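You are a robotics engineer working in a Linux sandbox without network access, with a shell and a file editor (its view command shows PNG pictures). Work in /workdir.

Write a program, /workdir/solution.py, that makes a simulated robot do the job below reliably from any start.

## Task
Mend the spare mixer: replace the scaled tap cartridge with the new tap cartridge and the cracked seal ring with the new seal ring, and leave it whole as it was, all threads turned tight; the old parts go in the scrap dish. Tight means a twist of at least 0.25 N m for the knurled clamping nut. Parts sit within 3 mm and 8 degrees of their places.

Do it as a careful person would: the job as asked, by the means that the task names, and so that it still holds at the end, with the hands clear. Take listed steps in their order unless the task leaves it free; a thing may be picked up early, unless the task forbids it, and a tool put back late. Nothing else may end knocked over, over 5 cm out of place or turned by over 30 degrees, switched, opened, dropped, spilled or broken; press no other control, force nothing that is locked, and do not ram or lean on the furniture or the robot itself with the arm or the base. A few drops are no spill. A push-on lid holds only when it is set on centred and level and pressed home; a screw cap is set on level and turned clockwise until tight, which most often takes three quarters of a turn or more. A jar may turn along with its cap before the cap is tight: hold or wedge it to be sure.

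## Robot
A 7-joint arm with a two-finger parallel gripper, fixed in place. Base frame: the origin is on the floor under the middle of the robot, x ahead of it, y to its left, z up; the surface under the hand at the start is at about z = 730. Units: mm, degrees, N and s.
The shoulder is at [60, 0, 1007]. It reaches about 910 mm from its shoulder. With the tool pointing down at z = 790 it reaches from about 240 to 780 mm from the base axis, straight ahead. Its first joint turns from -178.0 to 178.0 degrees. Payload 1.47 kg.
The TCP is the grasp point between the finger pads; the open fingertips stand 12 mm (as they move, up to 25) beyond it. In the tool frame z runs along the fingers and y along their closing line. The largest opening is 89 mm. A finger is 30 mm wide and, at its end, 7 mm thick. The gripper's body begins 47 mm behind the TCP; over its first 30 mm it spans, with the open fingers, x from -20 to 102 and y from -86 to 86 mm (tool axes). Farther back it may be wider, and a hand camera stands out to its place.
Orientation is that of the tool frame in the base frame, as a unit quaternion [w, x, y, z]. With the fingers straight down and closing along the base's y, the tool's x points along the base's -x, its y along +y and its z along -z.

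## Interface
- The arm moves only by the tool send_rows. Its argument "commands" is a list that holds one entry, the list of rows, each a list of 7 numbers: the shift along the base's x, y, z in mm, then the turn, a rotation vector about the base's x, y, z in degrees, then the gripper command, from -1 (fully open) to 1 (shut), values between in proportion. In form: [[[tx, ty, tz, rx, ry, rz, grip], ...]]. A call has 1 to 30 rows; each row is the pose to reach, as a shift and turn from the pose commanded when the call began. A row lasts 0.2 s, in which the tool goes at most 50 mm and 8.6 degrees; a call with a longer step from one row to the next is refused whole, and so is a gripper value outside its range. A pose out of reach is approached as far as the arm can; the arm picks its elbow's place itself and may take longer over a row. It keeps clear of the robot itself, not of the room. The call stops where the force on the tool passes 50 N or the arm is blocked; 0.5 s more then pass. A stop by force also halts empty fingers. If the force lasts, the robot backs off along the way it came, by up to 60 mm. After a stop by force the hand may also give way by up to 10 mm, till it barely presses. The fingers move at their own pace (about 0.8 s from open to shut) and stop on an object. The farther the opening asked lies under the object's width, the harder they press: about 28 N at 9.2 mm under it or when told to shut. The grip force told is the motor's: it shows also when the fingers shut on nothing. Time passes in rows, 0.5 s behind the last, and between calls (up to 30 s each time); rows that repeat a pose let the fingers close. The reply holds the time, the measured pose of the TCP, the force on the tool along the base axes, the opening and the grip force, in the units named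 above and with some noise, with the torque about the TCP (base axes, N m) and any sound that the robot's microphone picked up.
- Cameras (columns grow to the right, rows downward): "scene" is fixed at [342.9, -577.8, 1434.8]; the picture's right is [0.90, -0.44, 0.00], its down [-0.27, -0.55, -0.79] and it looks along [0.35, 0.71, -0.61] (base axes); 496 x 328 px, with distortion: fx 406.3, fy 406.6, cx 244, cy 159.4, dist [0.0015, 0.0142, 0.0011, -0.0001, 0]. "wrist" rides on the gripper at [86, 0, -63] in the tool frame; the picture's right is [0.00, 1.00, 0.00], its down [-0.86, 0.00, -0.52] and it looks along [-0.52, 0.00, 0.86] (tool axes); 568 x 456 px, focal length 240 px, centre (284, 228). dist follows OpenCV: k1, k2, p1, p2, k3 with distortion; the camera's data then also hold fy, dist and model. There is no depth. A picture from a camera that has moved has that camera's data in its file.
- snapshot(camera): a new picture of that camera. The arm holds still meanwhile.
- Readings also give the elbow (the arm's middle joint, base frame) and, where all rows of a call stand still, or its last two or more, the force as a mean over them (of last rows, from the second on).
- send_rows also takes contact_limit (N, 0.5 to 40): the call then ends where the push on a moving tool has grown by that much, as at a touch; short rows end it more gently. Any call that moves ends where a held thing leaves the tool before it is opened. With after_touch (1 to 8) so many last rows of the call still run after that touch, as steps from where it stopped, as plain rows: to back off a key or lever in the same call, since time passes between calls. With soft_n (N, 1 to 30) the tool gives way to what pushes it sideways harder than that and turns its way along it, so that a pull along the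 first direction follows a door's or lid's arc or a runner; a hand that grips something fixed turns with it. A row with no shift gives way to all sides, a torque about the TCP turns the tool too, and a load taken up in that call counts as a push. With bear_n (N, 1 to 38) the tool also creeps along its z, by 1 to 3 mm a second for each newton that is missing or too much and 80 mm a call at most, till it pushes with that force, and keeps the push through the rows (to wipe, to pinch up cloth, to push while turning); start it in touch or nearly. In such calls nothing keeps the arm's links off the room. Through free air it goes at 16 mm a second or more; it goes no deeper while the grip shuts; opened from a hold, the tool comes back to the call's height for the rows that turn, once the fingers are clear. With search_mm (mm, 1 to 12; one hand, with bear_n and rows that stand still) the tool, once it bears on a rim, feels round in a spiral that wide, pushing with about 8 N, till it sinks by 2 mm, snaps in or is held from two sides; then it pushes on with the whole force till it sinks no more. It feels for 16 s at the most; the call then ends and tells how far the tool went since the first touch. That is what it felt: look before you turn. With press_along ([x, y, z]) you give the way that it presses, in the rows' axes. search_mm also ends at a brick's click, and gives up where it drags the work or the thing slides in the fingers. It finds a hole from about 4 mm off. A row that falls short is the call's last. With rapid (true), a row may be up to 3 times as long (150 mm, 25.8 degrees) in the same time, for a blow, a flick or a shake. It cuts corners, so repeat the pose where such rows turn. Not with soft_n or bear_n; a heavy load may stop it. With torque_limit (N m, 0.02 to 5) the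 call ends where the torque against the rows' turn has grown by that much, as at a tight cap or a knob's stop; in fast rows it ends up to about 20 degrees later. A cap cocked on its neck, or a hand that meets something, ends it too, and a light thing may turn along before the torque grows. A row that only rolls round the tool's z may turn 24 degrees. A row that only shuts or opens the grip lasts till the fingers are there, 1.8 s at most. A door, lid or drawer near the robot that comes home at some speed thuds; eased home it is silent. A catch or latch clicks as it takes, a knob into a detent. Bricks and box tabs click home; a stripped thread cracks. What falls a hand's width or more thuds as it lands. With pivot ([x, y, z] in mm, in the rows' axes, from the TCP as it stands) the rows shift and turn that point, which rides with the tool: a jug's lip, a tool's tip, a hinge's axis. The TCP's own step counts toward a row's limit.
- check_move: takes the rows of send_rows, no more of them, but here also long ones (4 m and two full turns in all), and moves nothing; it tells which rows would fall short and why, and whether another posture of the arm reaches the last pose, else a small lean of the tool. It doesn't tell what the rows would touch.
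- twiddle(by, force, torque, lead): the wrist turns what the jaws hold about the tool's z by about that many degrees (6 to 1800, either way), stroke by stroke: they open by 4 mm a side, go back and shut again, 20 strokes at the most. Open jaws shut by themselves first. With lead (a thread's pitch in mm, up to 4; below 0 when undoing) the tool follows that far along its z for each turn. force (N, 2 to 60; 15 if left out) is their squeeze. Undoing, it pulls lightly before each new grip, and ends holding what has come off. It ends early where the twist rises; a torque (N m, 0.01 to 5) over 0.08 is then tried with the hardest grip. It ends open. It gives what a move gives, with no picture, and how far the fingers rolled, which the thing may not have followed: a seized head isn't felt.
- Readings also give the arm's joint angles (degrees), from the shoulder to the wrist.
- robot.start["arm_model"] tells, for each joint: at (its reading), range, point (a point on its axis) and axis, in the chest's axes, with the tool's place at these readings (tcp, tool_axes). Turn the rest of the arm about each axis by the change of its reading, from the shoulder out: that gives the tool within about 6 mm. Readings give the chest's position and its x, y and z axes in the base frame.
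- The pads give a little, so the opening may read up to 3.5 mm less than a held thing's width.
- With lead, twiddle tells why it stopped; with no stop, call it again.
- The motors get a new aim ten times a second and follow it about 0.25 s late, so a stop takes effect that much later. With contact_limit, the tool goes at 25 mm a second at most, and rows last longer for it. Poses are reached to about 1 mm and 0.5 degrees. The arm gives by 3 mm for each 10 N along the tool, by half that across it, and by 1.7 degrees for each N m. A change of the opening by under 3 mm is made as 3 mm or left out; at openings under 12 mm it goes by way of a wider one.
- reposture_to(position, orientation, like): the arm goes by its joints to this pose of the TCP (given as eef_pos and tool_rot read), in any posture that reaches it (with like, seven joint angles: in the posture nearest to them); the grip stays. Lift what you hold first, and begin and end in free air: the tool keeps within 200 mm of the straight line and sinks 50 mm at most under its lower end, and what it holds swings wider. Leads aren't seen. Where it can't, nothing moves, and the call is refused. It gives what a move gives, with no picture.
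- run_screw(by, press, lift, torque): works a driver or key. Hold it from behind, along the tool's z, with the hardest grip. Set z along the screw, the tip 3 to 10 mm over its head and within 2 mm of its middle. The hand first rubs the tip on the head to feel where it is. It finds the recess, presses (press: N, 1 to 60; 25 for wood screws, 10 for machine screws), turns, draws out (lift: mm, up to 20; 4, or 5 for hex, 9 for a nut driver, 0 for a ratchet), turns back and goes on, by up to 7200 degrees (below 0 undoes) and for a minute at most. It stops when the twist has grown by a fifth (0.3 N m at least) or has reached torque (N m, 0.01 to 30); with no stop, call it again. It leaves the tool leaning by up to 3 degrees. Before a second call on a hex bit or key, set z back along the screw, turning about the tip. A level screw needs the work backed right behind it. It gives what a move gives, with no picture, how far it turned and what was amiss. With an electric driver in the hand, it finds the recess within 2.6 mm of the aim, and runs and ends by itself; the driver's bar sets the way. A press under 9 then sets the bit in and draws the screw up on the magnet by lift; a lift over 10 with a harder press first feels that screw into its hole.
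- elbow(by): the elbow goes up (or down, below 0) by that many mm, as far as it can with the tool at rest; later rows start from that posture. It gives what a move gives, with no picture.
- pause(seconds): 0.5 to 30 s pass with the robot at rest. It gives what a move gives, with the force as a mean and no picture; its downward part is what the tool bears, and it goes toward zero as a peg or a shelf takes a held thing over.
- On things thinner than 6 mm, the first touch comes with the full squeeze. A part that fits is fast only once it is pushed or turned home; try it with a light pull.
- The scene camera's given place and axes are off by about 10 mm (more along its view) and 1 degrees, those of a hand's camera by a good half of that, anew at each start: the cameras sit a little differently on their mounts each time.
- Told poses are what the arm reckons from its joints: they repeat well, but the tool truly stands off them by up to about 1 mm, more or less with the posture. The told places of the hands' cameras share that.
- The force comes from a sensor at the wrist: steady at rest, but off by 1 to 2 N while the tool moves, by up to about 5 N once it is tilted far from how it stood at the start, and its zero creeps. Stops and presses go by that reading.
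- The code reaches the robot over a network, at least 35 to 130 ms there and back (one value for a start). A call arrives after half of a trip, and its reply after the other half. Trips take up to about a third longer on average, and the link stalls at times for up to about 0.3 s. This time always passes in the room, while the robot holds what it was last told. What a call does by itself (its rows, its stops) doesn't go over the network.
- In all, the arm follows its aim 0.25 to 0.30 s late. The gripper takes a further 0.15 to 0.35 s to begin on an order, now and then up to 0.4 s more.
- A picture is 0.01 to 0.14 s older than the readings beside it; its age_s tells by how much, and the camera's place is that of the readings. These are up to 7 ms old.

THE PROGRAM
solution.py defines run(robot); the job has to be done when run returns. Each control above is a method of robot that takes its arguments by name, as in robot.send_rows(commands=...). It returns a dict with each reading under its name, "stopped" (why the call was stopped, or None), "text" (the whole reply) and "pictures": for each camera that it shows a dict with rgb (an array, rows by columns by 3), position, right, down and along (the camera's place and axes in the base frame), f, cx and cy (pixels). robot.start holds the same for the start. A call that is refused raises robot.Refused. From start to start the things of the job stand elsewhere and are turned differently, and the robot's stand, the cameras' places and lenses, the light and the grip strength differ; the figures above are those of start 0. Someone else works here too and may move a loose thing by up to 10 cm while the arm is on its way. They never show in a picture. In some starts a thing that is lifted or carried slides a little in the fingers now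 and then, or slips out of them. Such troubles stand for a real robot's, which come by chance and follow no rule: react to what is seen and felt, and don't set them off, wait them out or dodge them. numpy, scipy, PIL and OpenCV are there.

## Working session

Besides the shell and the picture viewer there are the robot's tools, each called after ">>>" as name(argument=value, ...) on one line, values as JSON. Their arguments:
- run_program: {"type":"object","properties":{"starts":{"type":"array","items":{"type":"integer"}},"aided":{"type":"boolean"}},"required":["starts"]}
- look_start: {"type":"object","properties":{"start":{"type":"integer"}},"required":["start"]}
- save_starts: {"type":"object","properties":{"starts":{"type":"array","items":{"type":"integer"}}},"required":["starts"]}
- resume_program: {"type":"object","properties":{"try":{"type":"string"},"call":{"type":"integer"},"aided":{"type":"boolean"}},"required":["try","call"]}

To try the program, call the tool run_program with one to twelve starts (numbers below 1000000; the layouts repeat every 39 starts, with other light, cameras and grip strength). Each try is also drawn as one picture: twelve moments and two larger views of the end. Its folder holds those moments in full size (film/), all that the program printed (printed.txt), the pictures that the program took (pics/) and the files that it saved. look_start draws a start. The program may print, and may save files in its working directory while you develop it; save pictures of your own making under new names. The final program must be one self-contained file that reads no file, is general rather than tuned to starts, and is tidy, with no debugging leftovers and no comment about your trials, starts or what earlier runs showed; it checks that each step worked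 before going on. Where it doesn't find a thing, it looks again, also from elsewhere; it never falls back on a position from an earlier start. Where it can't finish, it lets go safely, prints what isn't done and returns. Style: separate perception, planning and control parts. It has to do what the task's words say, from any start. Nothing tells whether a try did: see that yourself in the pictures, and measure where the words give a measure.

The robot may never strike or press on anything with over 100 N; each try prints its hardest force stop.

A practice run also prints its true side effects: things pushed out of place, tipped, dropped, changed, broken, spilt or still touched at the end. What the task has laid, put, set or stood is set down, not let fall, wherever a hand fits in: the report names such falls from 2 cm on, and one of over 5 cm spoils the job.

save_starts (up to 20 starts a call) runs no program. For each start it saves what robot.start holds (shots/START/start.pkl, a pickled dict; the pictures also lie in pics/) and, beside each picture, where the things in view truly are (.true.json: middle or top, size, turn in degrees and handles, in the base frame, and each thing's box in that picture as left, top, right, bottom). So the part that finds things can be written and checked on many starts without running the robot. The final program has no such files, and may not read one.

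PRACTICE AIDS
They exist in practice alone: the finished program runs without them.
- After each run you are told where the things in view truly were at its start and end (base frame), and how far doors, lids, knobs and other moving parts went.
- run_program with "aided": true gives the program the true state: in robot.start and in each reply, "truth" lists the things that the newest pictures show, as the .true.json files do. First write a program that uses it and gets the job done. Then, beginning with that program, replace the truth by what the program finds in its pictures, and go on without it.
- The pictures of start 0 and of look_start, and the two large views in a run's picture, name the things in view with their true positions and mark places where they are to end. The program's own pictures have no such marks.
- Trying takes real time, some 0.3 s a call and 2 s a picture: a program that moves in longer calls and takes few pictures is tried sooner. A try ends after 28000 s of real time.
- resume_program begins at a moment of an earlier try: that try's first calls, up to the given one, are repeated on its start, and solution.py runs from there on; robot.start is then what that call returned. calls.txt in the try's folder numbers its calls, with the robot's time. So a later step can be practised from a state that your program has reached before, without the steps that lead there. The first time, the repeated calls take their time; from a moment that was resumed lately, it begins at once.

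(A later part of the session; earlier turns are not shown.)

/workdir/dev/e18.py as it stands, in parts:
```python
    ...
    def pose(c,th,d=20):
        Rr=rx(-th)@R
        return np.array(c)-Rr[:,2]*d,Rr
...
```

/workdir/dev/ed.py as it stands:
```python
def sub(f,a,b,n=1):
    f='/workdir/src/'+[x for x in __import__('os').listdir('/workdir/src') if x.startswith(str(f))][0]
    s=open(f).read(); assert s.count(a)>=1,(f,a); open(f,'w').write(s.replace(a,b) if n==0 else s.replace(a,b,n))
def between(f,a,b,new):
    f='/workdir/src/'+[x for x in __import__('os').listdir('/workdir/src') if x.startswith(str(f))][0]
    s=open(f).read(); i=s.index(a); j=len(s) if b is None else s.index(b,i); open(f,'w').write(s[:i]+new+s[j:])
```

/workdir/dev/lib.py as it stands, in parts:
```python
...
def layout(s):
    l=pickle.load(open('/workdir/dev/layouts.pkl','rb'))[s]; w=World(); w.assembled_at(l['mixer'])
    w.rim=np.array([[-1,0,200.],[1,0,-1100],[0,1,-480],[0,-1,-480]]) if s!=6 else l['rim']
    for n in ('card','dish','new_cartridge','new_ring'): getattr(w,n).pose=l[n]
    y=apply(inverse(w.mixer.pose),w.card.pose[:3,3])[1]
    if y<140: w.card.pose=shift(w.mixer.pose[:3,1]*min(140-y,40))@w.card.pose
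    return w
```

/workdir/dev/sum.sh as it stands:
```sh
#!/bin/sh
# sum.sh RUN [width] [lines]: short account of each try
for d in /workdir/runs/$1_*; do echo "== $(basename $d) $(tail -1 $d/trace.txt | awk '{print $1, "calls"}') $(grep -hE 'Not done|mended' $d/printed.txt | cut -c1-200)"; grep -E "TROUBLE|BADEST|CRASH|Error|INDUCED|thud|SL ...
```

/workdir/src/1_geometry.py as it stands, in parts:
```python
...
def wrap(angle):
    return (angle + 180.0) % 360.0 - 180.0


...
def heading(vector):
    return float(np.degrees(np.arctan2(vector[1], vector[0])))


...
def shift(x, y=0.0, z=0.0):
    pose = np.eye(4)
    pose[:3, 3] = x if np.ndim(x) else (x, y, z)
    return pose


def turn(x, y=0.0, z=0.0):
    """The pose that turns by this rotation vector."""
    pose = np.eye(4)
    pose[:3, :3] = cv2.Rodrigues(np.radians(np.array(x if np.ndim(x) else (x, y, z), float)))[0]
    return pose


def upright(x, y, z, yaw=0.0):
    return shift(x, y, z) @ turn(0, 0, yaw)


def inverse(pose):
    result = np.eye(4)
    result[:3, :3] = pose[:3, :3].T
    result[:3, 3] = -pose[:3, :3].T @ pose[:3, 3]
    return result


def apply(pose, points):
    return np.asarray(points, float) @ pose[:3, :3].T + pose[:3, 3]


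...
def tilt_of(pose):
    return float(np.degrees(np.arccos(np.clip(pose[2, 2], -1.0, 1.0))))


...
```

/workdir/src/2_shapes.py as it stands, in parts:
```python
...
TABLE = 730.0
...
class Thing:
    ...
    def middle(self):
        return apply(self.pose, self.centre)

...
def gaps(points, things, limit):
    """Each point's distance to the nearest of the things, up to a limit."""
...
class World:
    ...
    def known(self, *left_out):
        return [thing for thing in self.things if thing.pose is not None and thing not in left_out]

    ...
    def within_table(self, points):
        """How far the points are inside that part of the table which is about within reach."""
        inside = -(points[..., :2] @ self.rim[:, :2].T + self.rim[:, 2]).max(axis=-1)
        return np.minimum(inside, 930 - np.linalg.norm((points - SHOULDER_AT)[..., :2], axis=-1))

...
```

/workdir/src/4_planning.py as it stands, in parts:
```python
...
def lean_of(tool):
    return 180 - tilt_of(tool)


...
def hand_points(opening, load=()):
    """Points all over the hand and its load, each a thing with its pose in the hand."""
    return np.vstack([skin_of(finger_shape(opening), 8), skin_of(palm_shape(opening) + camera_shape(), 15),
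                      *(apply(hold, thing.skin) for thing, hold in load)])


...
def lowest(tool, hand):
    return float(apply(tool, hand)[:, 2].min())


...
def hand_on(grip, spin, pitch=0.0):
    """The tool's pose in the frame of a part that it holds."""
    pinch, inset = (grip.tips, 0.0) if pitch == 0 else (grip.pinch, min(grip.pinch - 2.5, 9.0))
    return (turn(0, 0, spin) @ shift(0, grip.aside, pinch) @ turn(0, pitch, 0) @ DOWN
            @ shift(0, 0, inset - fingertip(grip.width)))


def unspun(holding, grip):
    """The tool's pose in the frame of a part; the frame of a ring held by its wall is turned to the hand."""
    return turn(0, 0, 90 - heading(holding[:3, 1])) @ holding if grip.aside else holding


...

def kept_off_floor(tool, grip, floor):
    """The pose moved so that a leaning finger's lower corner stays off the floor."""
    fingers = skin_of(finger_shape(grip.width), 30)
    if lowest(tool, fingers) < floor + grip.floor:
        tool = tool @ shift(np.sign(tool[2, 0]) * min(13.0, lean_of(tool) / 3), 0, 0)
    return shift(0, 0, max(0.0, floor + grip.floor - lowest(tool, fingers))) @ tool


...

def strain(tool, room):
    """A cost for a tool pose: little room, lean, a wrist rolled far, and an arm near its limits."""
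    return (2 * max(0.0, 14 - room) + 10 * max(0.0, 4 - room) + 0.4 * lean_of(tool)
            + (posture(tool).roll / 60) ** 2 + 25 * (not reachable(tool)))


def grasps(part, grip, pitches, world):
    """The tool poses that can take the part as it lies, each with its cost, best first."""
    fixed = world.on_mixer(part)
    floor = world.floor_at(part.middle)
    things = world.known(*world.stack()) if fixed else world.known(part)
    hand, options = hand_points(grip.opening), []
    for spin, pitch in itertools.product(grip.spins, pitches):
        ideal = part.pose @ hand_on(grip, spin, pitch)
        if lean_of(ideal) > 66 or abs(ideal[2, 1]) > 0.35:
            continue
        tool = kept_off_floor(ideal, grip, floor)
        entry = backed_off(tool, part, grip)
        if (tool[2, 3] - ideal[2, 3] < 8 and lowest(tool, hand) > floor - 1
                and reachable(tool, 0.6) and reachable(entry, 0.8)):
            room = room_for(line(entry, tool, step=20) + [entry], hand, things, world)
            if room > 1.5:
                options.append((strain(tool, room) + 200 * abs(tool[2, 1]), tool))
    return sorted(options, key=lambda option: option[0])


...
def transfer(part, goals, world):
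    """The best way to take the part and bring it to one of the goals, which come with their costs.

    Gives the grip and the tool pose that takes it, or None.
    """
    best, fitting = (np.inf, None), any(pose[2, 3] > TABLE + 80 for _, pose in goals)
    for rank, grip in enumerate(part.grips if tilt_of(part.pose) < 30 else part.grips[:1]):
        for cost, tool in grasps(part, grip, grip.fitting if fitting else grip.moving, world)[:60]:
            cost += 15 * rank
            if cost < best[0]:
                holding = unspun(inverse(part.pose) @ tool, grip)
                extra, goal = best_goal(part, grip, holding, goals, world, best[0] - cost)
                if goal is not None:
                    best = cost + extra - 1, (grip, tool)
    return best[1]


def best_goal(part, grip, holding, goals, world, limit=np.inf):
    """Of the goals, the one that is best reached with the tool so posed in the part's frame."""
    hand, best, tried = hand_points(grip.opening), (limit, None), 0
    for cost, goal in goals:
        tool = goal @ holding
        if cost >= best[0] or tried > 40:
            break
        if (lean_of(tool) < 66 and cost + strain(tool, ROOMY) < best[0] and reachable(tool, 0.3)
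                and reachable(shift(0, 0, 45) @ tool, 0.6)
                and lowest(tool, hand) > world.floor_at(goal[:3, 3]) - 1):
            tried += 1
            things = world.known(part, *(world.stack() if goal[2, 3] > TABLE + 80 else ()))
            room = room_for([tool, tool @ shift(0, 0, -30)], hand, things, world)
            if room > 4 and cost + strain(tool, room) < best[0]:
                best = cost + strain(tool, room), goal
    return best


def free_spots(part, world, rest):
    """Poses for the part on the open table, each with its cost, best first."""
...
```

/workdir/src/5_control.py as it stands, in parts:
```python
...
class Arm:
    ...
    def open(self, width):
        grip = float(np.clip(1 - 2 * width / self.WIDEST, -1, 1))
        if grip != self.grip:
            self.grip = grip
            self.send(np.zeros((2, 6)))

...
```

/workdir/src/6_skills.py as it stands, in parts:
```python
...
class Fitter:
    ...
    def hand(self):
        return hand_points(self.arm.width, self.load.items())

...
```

>>> run_program(starts=[72,73,74,75,76,77,45,49], aided=true)

```text
start 72: the program ran to its end; ended at 787 s after 291 calls; force stops 0; side effects: none; picture: runs/042_start72/film.png
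truly, at the start (base frame, mm): new tap cartridge middle [719.0, 298.0, 764.0], turned 69.0 degrees; new seal ring middle [676.0, 204.0, 734.0], turned -155.0 degrees; dome cover middle [665.0, 58.0, 854.0], turned -90.0 degrees; tap handle middle [665.0, 19.0, 889.0], turned -90.0 degrees; scrap dish top [595.0, -177.0, 734.0], turned -98.0 degrees
truly, at the end (base frame, mm): dome cover middle [665.0, 58.0, 854.0], turned -89.0 degrees; tap handle middle [667.0, 19.0, 889.0], turned -88.0 degrees; scaled tap cartridge middle [593.0, -189.0, 768.0], turned 171.0 degrees; cracked seal ring middle [593.0, -190.0, 738.0], turned 172.0 degrees; scrap dish top [595.0, -177.0, 734.0], turned -98.0 degrees; tap leaflet middle [839.0, -83.0, 863.0], turned -92.0 degrees; scrap dish middle [595.0, -177.0, 744.0], turned -98.0 degrees
The mixer is mended.

start 73: the program ran to its end; ended at 789 s after 287 calls; force stops 0; side effects: none; picture: runs/042_start73/film.png
truly, at the start (base frame, mm): new tap cartridge middle [743.0, 68.0, 764.0], turned 166.0 degrees; new seal ring middle [628.0, 282.0, 734.0], turned 148.0 degrees; dome cover middle [665.0, 108.0, 854.0], turned -90.0 degrees; tap handle middle [665.0, 69.0, 889.0], turned -90.0 degrees; scrap dish top [627.0, -106.0, 734.0], turned -114.0 degrees; scrap dish middle [627.0, -106.0, 744.0], turned -114.0 degrees
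truly, at the end (base frame, mm): dome cover middle [665.0, 108.0, 854.0], turned -84.0 degrees; tap handle middle [666.0, 69.0, 889.0], turned -88.0 degrees; scaled tap cartridge middle [619.0, -119.0, 768.0], turned -172.0 degrees; cracked seal ring middle [620.0, -118.0, 738.0], turned -179.0 degrees; scrap dish top [627.0, -106.0, 734.0], turned -114.0 degrees; tap leaflet middle [909.0, 165.0, 863.0], turned -88.0 degrees; scrap dish middle [627.0, -106.0, 744.0], turned -114.0 degrees
The mixer is mended.

start 74: the program ran to its end; ended at 818 s after 299 calls; force stops 0; side effects: none; picture: runs/042_start74/film.png
truly, at the start (base frame, mm): new tap cartridge middle [613.0, 142.0, 764.0], turned -52.0 degrees; new seal ring middle [724.0, 33.0, 734.0], turned -30.0 degrees; dome cover middle [665.0, -42.0, 854.0], turned -90.0 degrees; tap handle middle [665.0, -81.0, 889.0], turned -90.0 degrees; scrap dish top [551.0, -245.0, 734.0], turned -85.0 degrees
truly, at the end (base frame, mm): dome cover middle [665.0, -42.0, 854.0], turned -90.0 degrees; tap handle middle [663.0, -81.0, 889.0], turned -93.0 degrees; scaled tap cartridge middle [550.0, -244.0, 768.0], turned -175.0 degrees; cracked seal ring middle [550.0, -244.0, 738.0], turned -172.0 degrees; scrap dish top [551.0, -245.0, 734.0], turned -85.0 degrees; tap leaflet middle [907.0, -130.0, 863.0], turned -88.0 degrees; scrap dish middle [551.0, -245.0, 744.0], turned -85.0 degrees
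The mixer is mended.

start 75: the program ran to its end; ended at 691 s after 264 calls; force stops 0; side effects: none; picture: runs/042_start75/film.png
truly, at the start (base frame, mm): new tap cartridge middle [442.0, 133.0, 764.0], turned 80.0 degrees; new seal ring middle [463.0, -16.0, 734.0], turned -46.0 degrees; dome cover middle [615.0, 8.0, 854.0], turned -90.0 degrees; tap handle middle [615.0, -31.0, 889.0], turned -90.0 degrees; scrap dish top [705.0, -292.0, 734.0], turned -93.0 degrees
truly, at the end (base frame, mm): dome cover middle [615.0, 8.0, 854.0], turned -90.0 degrees; tap handle middle [615.0, -31.0, 889.0], turned -89.0 degrees; scaled tap cartridge middle [704.0, -290.0, 768.0], turned 147.0 degrees; cracked seal ring middle [704.0, -291.0, 738.0], turned 149.0 degrees; scrap dish top [705.0, -292.0, 734.0], turned -93.0 degrees; tap leaflet middle [784.0, 28.0, 863.0], turned -97.0 degrees; scrap dish middle [705.0, -292.0, 744.0], turned -93.0 degrees
The mixer is mended.

start 76: the program ran to its end; ended at 698 s after 272 calls; force stops 0; side effects: none; picture: runs/042_start76/film.png
truly, at the start (base frame, mm): new tap cartridge middle [426.0, 39.0, 764.0], turned 84.0 degrees; new seal ring middle [755.0, 250.0, 734.0], turned 49.0 degrees; dome cover middle [665.0, 58.0, 854.0], turned -90.0 degrees; tap handle middle [665.0, 19.0, 889.0], turned -90.0 degrees; scrap dish top [547.0, -201.0, 734.0], turned -129.0 degrees
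truly, at the end (base frame, mm): dome cover middle [665.0, 58.0, 854.0], turned -90.0 degrees; tap handle middle [665.0, 19.0, 889.0], turned -90.0 degrees; scaled tap cartridge middle [548.0, -199.0, 768.0], turned -98.0 degrees; cracked seal ring middle [548.0, -199.0, 738.0], turned -100.0 degrees; scrap dish top [547.0, -201.0, 734.0], turned -129.0 degrees; tap leaflet middle [886.0, -58.0, 863.0], turned -95.0 degrees; scrap dish middle [547.0, -201.0, 744.0], turned -129.0 degrees
The mixer is mended.

start 77: the program ran to its end; ended at 1183 s after 531 calls; force stops 0; side effects: none; picture: runs/042_start77/film.png
truly, at the start (base frame, mm): new tap cartridge middle [619.0, 362.0, 764.0], turned 44.0 degrees; new seal ring middle [779.0, 199.0, 734.0], turned 107.0 degrees; dome cover middle [665.0, 108.0, 854.0], turned -90.0 degrees; tap handle middle [665.0, 69.0, 889.0], turned -90.0 degrees; scrap dish top [561.0, -76.0, 734.0], turned -96.0 degrees
truly, at the end (base frame, mm): 
Not done: screw the clamping nut tight (the clamping nut can't be taken as it should); press the dome cover on; press the handle on; see that the old parts are in the scrap dish; see that the mixer is whole

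start 45: the program ran to its end; ended at 1133 s after 555 calls; force stops 0; side effects: none; picture: runs/042_start45/film.png
truly, at the start (base frame, mm): new tap cartridge middle [357.0, -355.0, 764.0], turned 110.0 degrees; new seal ring middle [433.0, -589.0, 734.0], turned 129.0 degrees; dome cover middle [440.0, -500.0, 854.0], turned -135.0 degrees; tap handle middle [412.0, -528.0, 889.0], turned -135.0 degrees; scrap dish top [251.0, -622.0, 734.0], turned -107.0 degrees
truly, at the end (base frame, mm): new tap cartridge middle [439.0, -500.0, 856.0], turned -135.0 degrees; new seal ring middle [440.0, -501.0, 836.0], turned -20.0 degrees; knurled clamping nut middle [390.0, -351.0, 742.0], turned -105.0 degrees; dome cover middle [290.0, -451.0, 750.0], turned -150.0 degrees; tap handle middle [549.0, -372.0, 743.0], turned -34.0 degrees; scaled tap cartridge middle [248.0, -635.0, 768.0], turned 103.0 degrees; cracked seal ring middle [247.0, -635.0, 738.0], turned 102.0 degrees; scrap dish top [251.0, -622.0, 734.0], turned -107.0 degrees; scrap dish middle [251.0, -622.0, 744.0], turned -107.0 degrees; tap leaflet middle [536.0, -709.0, 863.0], turned -135.0 degrees
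Not done: screw the clamping nut tight (the clamping nut can't be taken as it should); press the dome cover on; press the handle on; see that the old parts are in the scrap dish; see that the mixer is whole

start 49: the program ran to its end; ended at 1454 s after 605 calls; force stops 0; side effects: none; picture: runs/042_start49/film.png
truly, at the start (base frame, mm): new tap cartridge middle [807.0, 90.0, 764.0], turned -32.0 degrees; new seal ring middle [754.0, 205.0, 734.0], turned 171.0 degrees; dome cover middle [715.0, 108.0, 854.0], turned -90.0 degrees; tap handle middle [715.0, 69.0, 889.0], turned -90.0 degrees; scrap dish top [679.0, -132.0, 734.0], turned -88.0 degrees
truly, at the end (base frame, mm): new tap cartridge middle [714.0, 108.0, 856.0], turned -91.0 degrees; new seal ring middle [715.0, 107.0, 836.0], turned -108.0 degrees; knurled clamping nut middle [715.0, 108.0, 852.0], turned 2.0 degrees; dome cover middle [635.0, 256.0, 751.0], turned 15.0 degrees; tap handle middle [546.0, 74.0, 743.0], turned -120.0 degrees; tap leaflet middle [971.0, 60.0, 863.0], turned -88.0 degrees; scrap dish middle [679.0, -132.0, 744.0], turned -88.0 degrees
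Not done: press the dome cover on (the part slipped out of the fingers); press the handle on; see that the old parts are in the scrap dish; see that the mixer is whole
```

```bash
cd /workdir && dev/sum.sh 042 200 20; df -h /workdir | tail -1; du -sh runs
```

```text
== 042_start45 555 calls Not done: screw the clamping nut tight (the clamping nut can't be taken as it should); press the dome cover on; press the handle on; see that the old parts are in the scrap dish; see that the mixer is
 23 hold SLID [-1. -0.1 3.3] 0.35 [ 547.3 -370. 821.3] yaw -30 tilt 3 | err [-0.7 2. 0.3] truth yaw -33 tilt 3
 108 hold kept 0.27 [ 248.5 -634.2 844.2] yaw 103 tilt 0 | err [ 1.5 -0.2 3.2] truth yaw 103 tilt 2 BADEST
 150 shift_aside new ring
 162 hold SLID [ 1. -0.2 3.5] 0.38 [ 363.6 -349.2 810.1] yaw 153 tilt 20 | err [-4.4 1.8 -7.9] truth yaw 48 tilt 12 BADEST
 209 TROUBLE Lost the part slipped out of the fingers at [ 441.1 -250.5 908.5] w 17.2
 218 confirmed True 0.44/0.18/0.58 [ 507. -191. 741.5] yaw 173 tilt 180 | err [ 0. -0. -0.5] truth yaw -82 tilt 180
 218 shift_aside clamping nut
 232 shift_aside clamping nut
 246 shift_aside clamping nut
 260 shift_aside clamping nut
 274 TROUBLE Trouble the clamping nut can't be taken as it should at [ 390.2 -350.4 787.3] w 64.5
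 274 shift_aside clamping nut
 288 shift_aside clamping nut
 302 shift_aside clamping nut
 316 shift_aside clamping nut
 330 TROUBLE Trouble the clamping nut can't be taken as it should at [ 390. -350.4 787. ] w 63.5
 330 shift_aside clamping nut
 344 shift_aside clamping nut
 358 shift_aside clamping nut
 372 shift_aside clamping nut
== 042_start49 605 calls Not done: press the dome cover on (the part slipped out of the fingers); press the handle on; see that the old parts are in the scrap dish; see that the mixer is whole
 135 shift_aside new cartridge
 145 hold SLID [1.1 0.2 1.2] 0.54 [440.6 106.9 843.6] yaw -29 tilt 0 | err [ 0.6 -0.1 -0.4] truth yaw -30 tilt 0
 179 TROUBLE Lost the part slipped out of the fingers at [730.2 200. 786.7] w 0.0
 188 confirmed True 0.50 [751.6 210.5 734. ] yaw -8 tilt 0 | err [ 0.6 1.5 -0. ] truth yaw -175 tilt 0
 270 * send_rows {} [672.5 191.8 931.8] F [-0.7 0.1 -0.3] w 6.5 j7 -11 heard: thud | stopped in row 13: the held thing left the tool
 270 TROUBLE Lost the part slipped out of the fingers at [672.5 191.8 931.8] w 6.5
 279 on mixer dome cover [275, 277, 279] -0.20 [717.7 100.2 860.4] yaw -99 tilt 38 | err [ 41.7 -90.8 109.4] truth yaw 137 tilt 180 bad 7.2s
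 283 confirmed True 0.18/0.21/0.40 [676.9 191.2 750.5] yaw 180 tilt 180 | err [ 0.9 0.2 -0.5] truth yaw 137 tilt 180
 283 shift_aside dome cover
 297 shift_aside dome cover
 311 shift_aside dome cover
 325 shift_aside dome cover
 336 review
 347 hold SLID [ 1.8 -0. 15.4] 0.30 [642.3 259.9 814.9] yaw 90 tilt 179 | err [2.3 1.9 3.9] truth yaw 38 tilt 179 BADEST
 353 TROUBLE Trouble the dome cover can't be taken as it should at [639.6 259. 806.8] w 72.5
 353 shift_aside dome cover
 367 shift_aside dome cover
 381 shift_aside dome cover
 395 shift_aside dome cover
 409 TROUBLE Trouble the dome cover can't be taken as it should at [640.7 258.2 803.5] w 72.0
== 042_start72 291 calls The mixer is mended.
 133 shift_aside new cartridge
 170 TROUBLE Trouble the fingers did not get hold of the new ring at [683.9 181.7 783.7] w 22.1
 176 confirmed True 0.49 [771.6 226.6 734. ] yaw -0 tilt 0 | err [-0.4 0.6 -0. ] truth yaw -159 tilt 0
 184 hold SLID [ 0.9 -0.2 -1.4] 0.46 [665.4 50.2 911.9] yaw 178 tilt 3 | err [0.4 0.2 0.9] truth yaw -175 tilt 2
== 042_start73 287 calls The mixer is mended.
 15 locate new cartridge [8, 11, 13, 15] 0.44/0.17 [740.8 65.6 764. ] yaw -18 tilt 0 | err [-2.2 -2.4 -0. ] truth yaw 166 tilt 0 BADEST 13.6s
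 24 hold SLID [-0.6 0.4 0.1] 0.47 [493. 73.4 822.9] yaw -121 tilt 0 | err [-2. -0.6 -0.1] truth yaw -119 tilt 0
 30 locate handle [30] 0.45 [501.2 71.1 743. ] yaw -108 tilt 0 | err [ 5.2 -3.9 -0. ] truth yaw -119 tilt 0 BADEST 0.3s
 153 keyed [0.6 0.3 3.1]
 161 on mixer new cartridge [157, 159, 161] 0.49 [662.8 108. 855.4] yaw -89 tilt 1 | err [-1.2 -0. -0.6] truth yaw -89 tilt 0 28.6s
 243 TROUBLE Trouble the fingers did not get hold of the dome cover at [513.6 233.1 802.7] w 72.0
 249 confirmed True 0.43/0.40/0.27 [489. 277.3 750.5] yaw -90 tilt 0 | err [-1. -0.7 0.5] truth yaw -88 tilt 0
== 042_start74 299 calls The mixer is mended.
 40 review
 53 hold SLID [1.4 0.3 8.7] 0.47 [490.7 134.2 821.7] yaw -59 tilt 2 | err [0.7 0.2 0.7] truth yaw -60 tilt 0
 267 TROUBLE Lost the part slipped out of the fingers at [514.7 7.9 880.2] w 4.7
 276 confirmed True 0.50/0.29 [502.8 5.2 743. ] yaw -62 tilt 0 | err [-1.2 0.2 0. ] truth yaw -62 tilt 0
== 042_start75 264 calls The mixer is mended.
 104 hold kept 0.24 [ 696.3 -285.3 844.2] yaw 147 tilt 0 | err [1.3 1.7 6.2] truth yaw 147 tilt 2 BADEST
== 042_start76 272 calls The mixer is mended.
 24 hold SLID [-0.1 -0.1 6.6] 0.33 [539. 117.2 809.7] yaw -90 tilt 10 | err [-0. -0.8 0.7] truth yaw -89 tilt 11
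 153 TROUBLE Trouble the fingers did not get hold of the new ring at [751.2 227.2 783.6] w 22.0
 159 confirmed True 0.51 [672.3 243.8 734. ] yaw -0 tilt 0 | err [ 0.3 0.8 -0. ] truth yaw 48 tilt 0
== 042_start77 531 calls Not done: screw the clamping nut tight (the clamping nut can't be taken as it should); press the dome cover on; press the handle on; see that the old parts are in the scrap dish; see that the mixer is
 23 TROUBLE Lost the part slipped out of the fingers at [588.4 120.3 924.8] w 29.4
 32 confirmed True 0.38/0.22 [414.8 228.7 743. ] yaw -178 tilt 0 | err [-0.2 -0.3 0. ] truth yaw -178 tilt 0
 108 TROUBLE Lost the part slipped out of the fingers at [665.1 108.5 920.8] w 0.0
 117 on mixer scaled cartridge [113, 115, 117] 0.26 [664.3 107.6 854.8] yaw -87 tilt 1 | err [ 0.3 -0.4 -1.2] truth yaw -90 tilt 0 21.6s
 177 hold SLID [-0.4 -0.5 -2.9] 0.47 [664. 101.3 912.5] yaw 178 tilt 9 | err [1. 0.3 1.5] truth yaw 94 tilt 7
 210 TROUBLE Lost the part slipped out of the fingers at [566.4 258. 898. ] w 30.7
 219 confirmed True 0.36/0.17/0.47 [519.3 364.3 741.5] yaw -178 tilt 180 | err [ 0.3 0.3 -0.5] truth yaw 7 tilt 180
 219 shift_aside clamping nut
 233 shift_aside clamping nut
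 247 shift_aside clamping nut
 261 shift_aside clamping nut
 275 TROUBLE Trouble the clamping nut can't be taken as it should at [589.8 257.7 787.4] w 63.5
 275 shift_aside clamping nut
 289 shift_aside clamping nut
 303 shift_aside clamping nut
 317 shift_aside clamping nut
 331 TROUBLE Trouble the clamping nut can't be taken as it should at [590.8 258.3 787.7] w 63.5
 331 shift_aside clamping nut
 345 shift_aside clamping nut
 359 shift_aside clamping nut
/dev/vda        252G  3.4G   78G   5% /
1.9G	runs
```

```bash
cd /workdir && cat > /tmp/e5.py <<'E'
exec(open('/workdir/dev/ed.py').read())
between(4,'def unspun(','def kept_off_floor','''def holding_of(part, grip, tool):
    """The tool's pose in the frame of a part.

    The frame of a round part that is tumbled or taken by its wall is first turned to the hand.
    """
    holding = inverse(part.pose) @ tool
    if grip.aside or part.round and tilt_of(part.pose) > 30:
        return turn(0, 0, 90 - heading(holding[:3, 1])) @ holding
    return holding


def hold_of(part, grip, tool):
    """The part's pose in the hand once the fingers have drawn it to their middle."""
    hold = inverse(holding_of(part, grip, tool))
    return shift(0, -grip.aside - apply(hold, (0, 0, grip.pinch))[1], 0) @ hold


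''')
sub(4,'''        ideal = part.pose @ hand_on(grip, spin, pitch)
        if lean_of(ideal) > 66 or abs(ideal[2, 1]) > 0.35:
            continue
        tool = kept_off_floor(ideal, grip, floor)
''','''        holding = hand_on(grip, spin, pitch)
        ideal = part.pose @ (kept_off_floor(holding, grip, 0) if is_handy(holding) else holding)
        if not is_handy(ideal):
            continue
        tool = kept_off_floor(ideal, grip, floor)
''')
sub(4,'''        if (tool[2, 3] - ideal[2, 3] < 8 and lowest(tool, hand) > floor - 1
''','''        if (tool[2, 3] - ideal[2, 3] < 16 and lowest(tool, hand) > floor - 1
''')
sub(4,'''def strain(tool, room):''','''def is_handy(tool):
    """Whether the hand can work like this on the table: not too flat, and with its fingers side by side."""
    return lean_of(tool) < 66 and abs(tool[2, 1]) < 0.35


def strain(tool, room):''')
between(4,'    best, fitting = (np.inf, None)','def best_goal','''    best, fitting = (np.inf, None), any(pose[2, 3] > TABLE + 80 for _, pose in goals)
    for rank, grip in enumerate(part.grips if tilt_of(part.pose) < 30 else part.grips[:1]):
        options = [(cost + 15 * rank, tool, holding_of(part, grip, tool))
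                   for cost, tool in grasps(part, grip, grip.fitting if fitting else grip.moving, world)]
        options = [option for option in options if any(is_handy(goal @ option[2]) for _, goal in goals[:1])]
        for cost, tool, holding in options[:60]:
            if cost < best[0]:
                extra, goal = best_goal(part, grip, holding, goals, world, best[0] - cost)
                if goal is not None:
                    best = cost + extra - 1, (grip, tool)
    return best[1]


''')
sub(4,"if (lean_of(tool) < 66 and cost + strain","if (is_handy(tool) and cost + strain")
E
python3 /tmp/e5.py; cat > dev/plan3.py <<'E'
exec(open('/workdir/dev/lib.py').read())
def move(part,w):
    for rest in (part.standing,*part.tumbled):
        goals=free_spots(part,w,rest); p=transfer(part,goals,w)
        if p: break
    else: return 'NONE'
    hold=hold_of(part,*p); part.pose=None
    cost,part.pose=best_goal(part,p[0],inverse(hold),goals,w); t=part.pose@inverse(hold)
    return 'l%.0f>%.0f t%.0f@%.0f (%.0f,%.0f) low %.0f'%(lean_of(p[1]),lean_of(t),tilt_of(part.pose),wrap(heading(part.pose[:3,2])-heading(part.pose[:3,3])),*part.pose[:2,3],lowest(t,hand_points(p[0].opening))-TABLE)
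rng=np.random.default_rng(int(sys.argv[1]))
for n in range(int(sys.argv[2])):
    s=rng.integers(39); w=layout(s)
    part=getattr(w,rng.choice(sys.argv[3:])); rest=part.tumbled[rng.integers(len(part.tumbled))]; part.pose=None
    while True:
        p=upright(*(w.mixer.pose[:2,3]+rng.uniform(-250,250,2)),TABLE,rng.uniform(-180,180))@rest
        if gaps(apply(p,part.skin),w.known(part),5).min()>2 and w.within_table(p[:3,3])>80: break
    part.pose=p; t=time.time(); o=f'{s} {part.name} {p[:2,3].round()} t{tilt_of(p):.0f}'
    for k in range(4):
        r=move(part,w); o+=' | '+r
        if r=='NONE' or tilt_of(part.pose)<5: break
    print(o,'%.0fs'%(time.time()-t),flush=True)
E
(python3 dev/plan3.py 1 14 nut dome > /tmp/p1.txt &); python3 dev/plan3.py 2 14 new_cartridge dome nut; cat /tmp/p1.txt
```

```text
32 new cartridge [546. 294.] t90 | l0>0 t90@-13 (481,108) low 11 | l0>0 t90@-13 (481,108) low 11 | l0>0 t90@-13 (481,108) low 11 | l0>0 t90@-13 (481,108) low 11 4s
13 dome cover [ 459. -164.] t180 | l45>45 t90@36 (472,-52) low 3 | l0>0 t90@-178 (486,-17) low 22 | l0>0 t90@-178 (486,-17) low 22 | l0>0 t90@-178 (486,-17) low 22 7s
28 new cartridge [825.  -3.] t90 | NONE 1s
25 clamping nut [707. -97.] t180 | l0>0 t180@155 (465,-43) low 5 | l60>30 t90@126 (471,-53) low 4 | l0>0 t90@156 (475,-49) low 18 | l0>0 t90@156 (475,-49) low 18 17s
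12 dome cover [ 419. -141.] t180 | l45>45 t90@-60 (455,-0) low 3 | l30>60 t0@-25 (490,232) low 12 9s
19 dome cover [772. 173.] t180 | l45>45 t90@103 (590,-138) low 3 | l30>60 t0@11 (590,-117) low 12 4s
3 clamping nut [ 626. -134.] t180 | NONE 4s
13 dome cover [732.  24.] t90 | l21>15 t90@-170 (658,243) low 18 | l33>60 t0@-19 (665,233) low 2 2s
12 clamping nut [464. 116.] t90 | l33>30 t90@123 (471,-28) low 16 | l0>0 t90@-178 (476,-18) low 18 | l0>0 t90@-178 (476,-18) low 18 | l0>0 t90@-178 (476,-18) low 18 6s
15 new cartridge [781.  94.] t90 | NONE 1s
0 dome cover [779.  91.] t90 | NONE 1s
30 new cartridge [ 424. -279.] t90 | l45>45 t0@11 (465,-92) low -0 1s
14 dome cover [426.  18.] t90 | l30>60 t0@4 (540,-42) low 12 1s
12 clamping nut [ 368. -119.] t180 | l60>30 t90@94 (465,-30) low 4 | l0>0 t90@-178 (476,-18) low 18 | l0>0 t90@-178 (476,-18) low 18 | l0>0 t90@-178 (476,-18) low 18 13s
18 dome cover [437. 232.] t180 | l45>45 t90@-158 (483,68) low 3 | l47>45 t0@-12 (490,108) low 2 6s
37 dome cover [409. 180.] t90 | l30>60 t0@-16 (540,158) low 12 1s
31 clamping nut [616. -29.] t90 | NONE 2s
30 clamping nut [505. -99.] t180 | l60>30 t90@132 (471,-102) low 4 | l0>0 t90@162 (475,-98) low 18 | l0>0 t90@162 (475,-98) low 18 | l0>0 t90@162 (475,-98) low 18 12s
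29 dome cover [697. -86.] t90 | NONE 2s
28 clamping nut [485.  72.] t180 | l60>30 t90@-161 (575,114) low 4 | l0>0 t90@169 (576,108) low 18 | l0>0 t90@169 (576,108) low 18 | l0>0 t90@169 (576,108) low 18 14s
14 clamping nut [ 796. -128.] t90 | NONE 1s
25 clamping nut [ 759. -197.] t180 | l60>30 t90@126 (471,-53) low 4 | l0>0 t90@156 (475,-49) low 18 | l0>0 t90@156 (475,-49) low 18 | l0>0 t90@156 (475,-49) low 18 9s
13 clamping nut [801. 231.] t90 | l45>45 t90@-116 (496,-32) low 9 | l0>0 t90@-178 (476,-17) low 18 | l0>0 t90@-178 (476,-17) low 18 | l0>0 t90@-178 (476,-17) low 18 8s
3 clamping nut [477.  67.] t90 | l0>0 t90@-152 (475,14) low 18 | l0>0 t90@-152 (475,14) low 18 | l0>0 t90@-152 (475,14) low 18 | l0>0 t90@-152 (475,14) low 18 9s
38 dome cover [656. 305.] t180 | l45>45 t90@-136 (525,151) low 3 | l45>45 t0@-14 (515,133) low 2 5s
```

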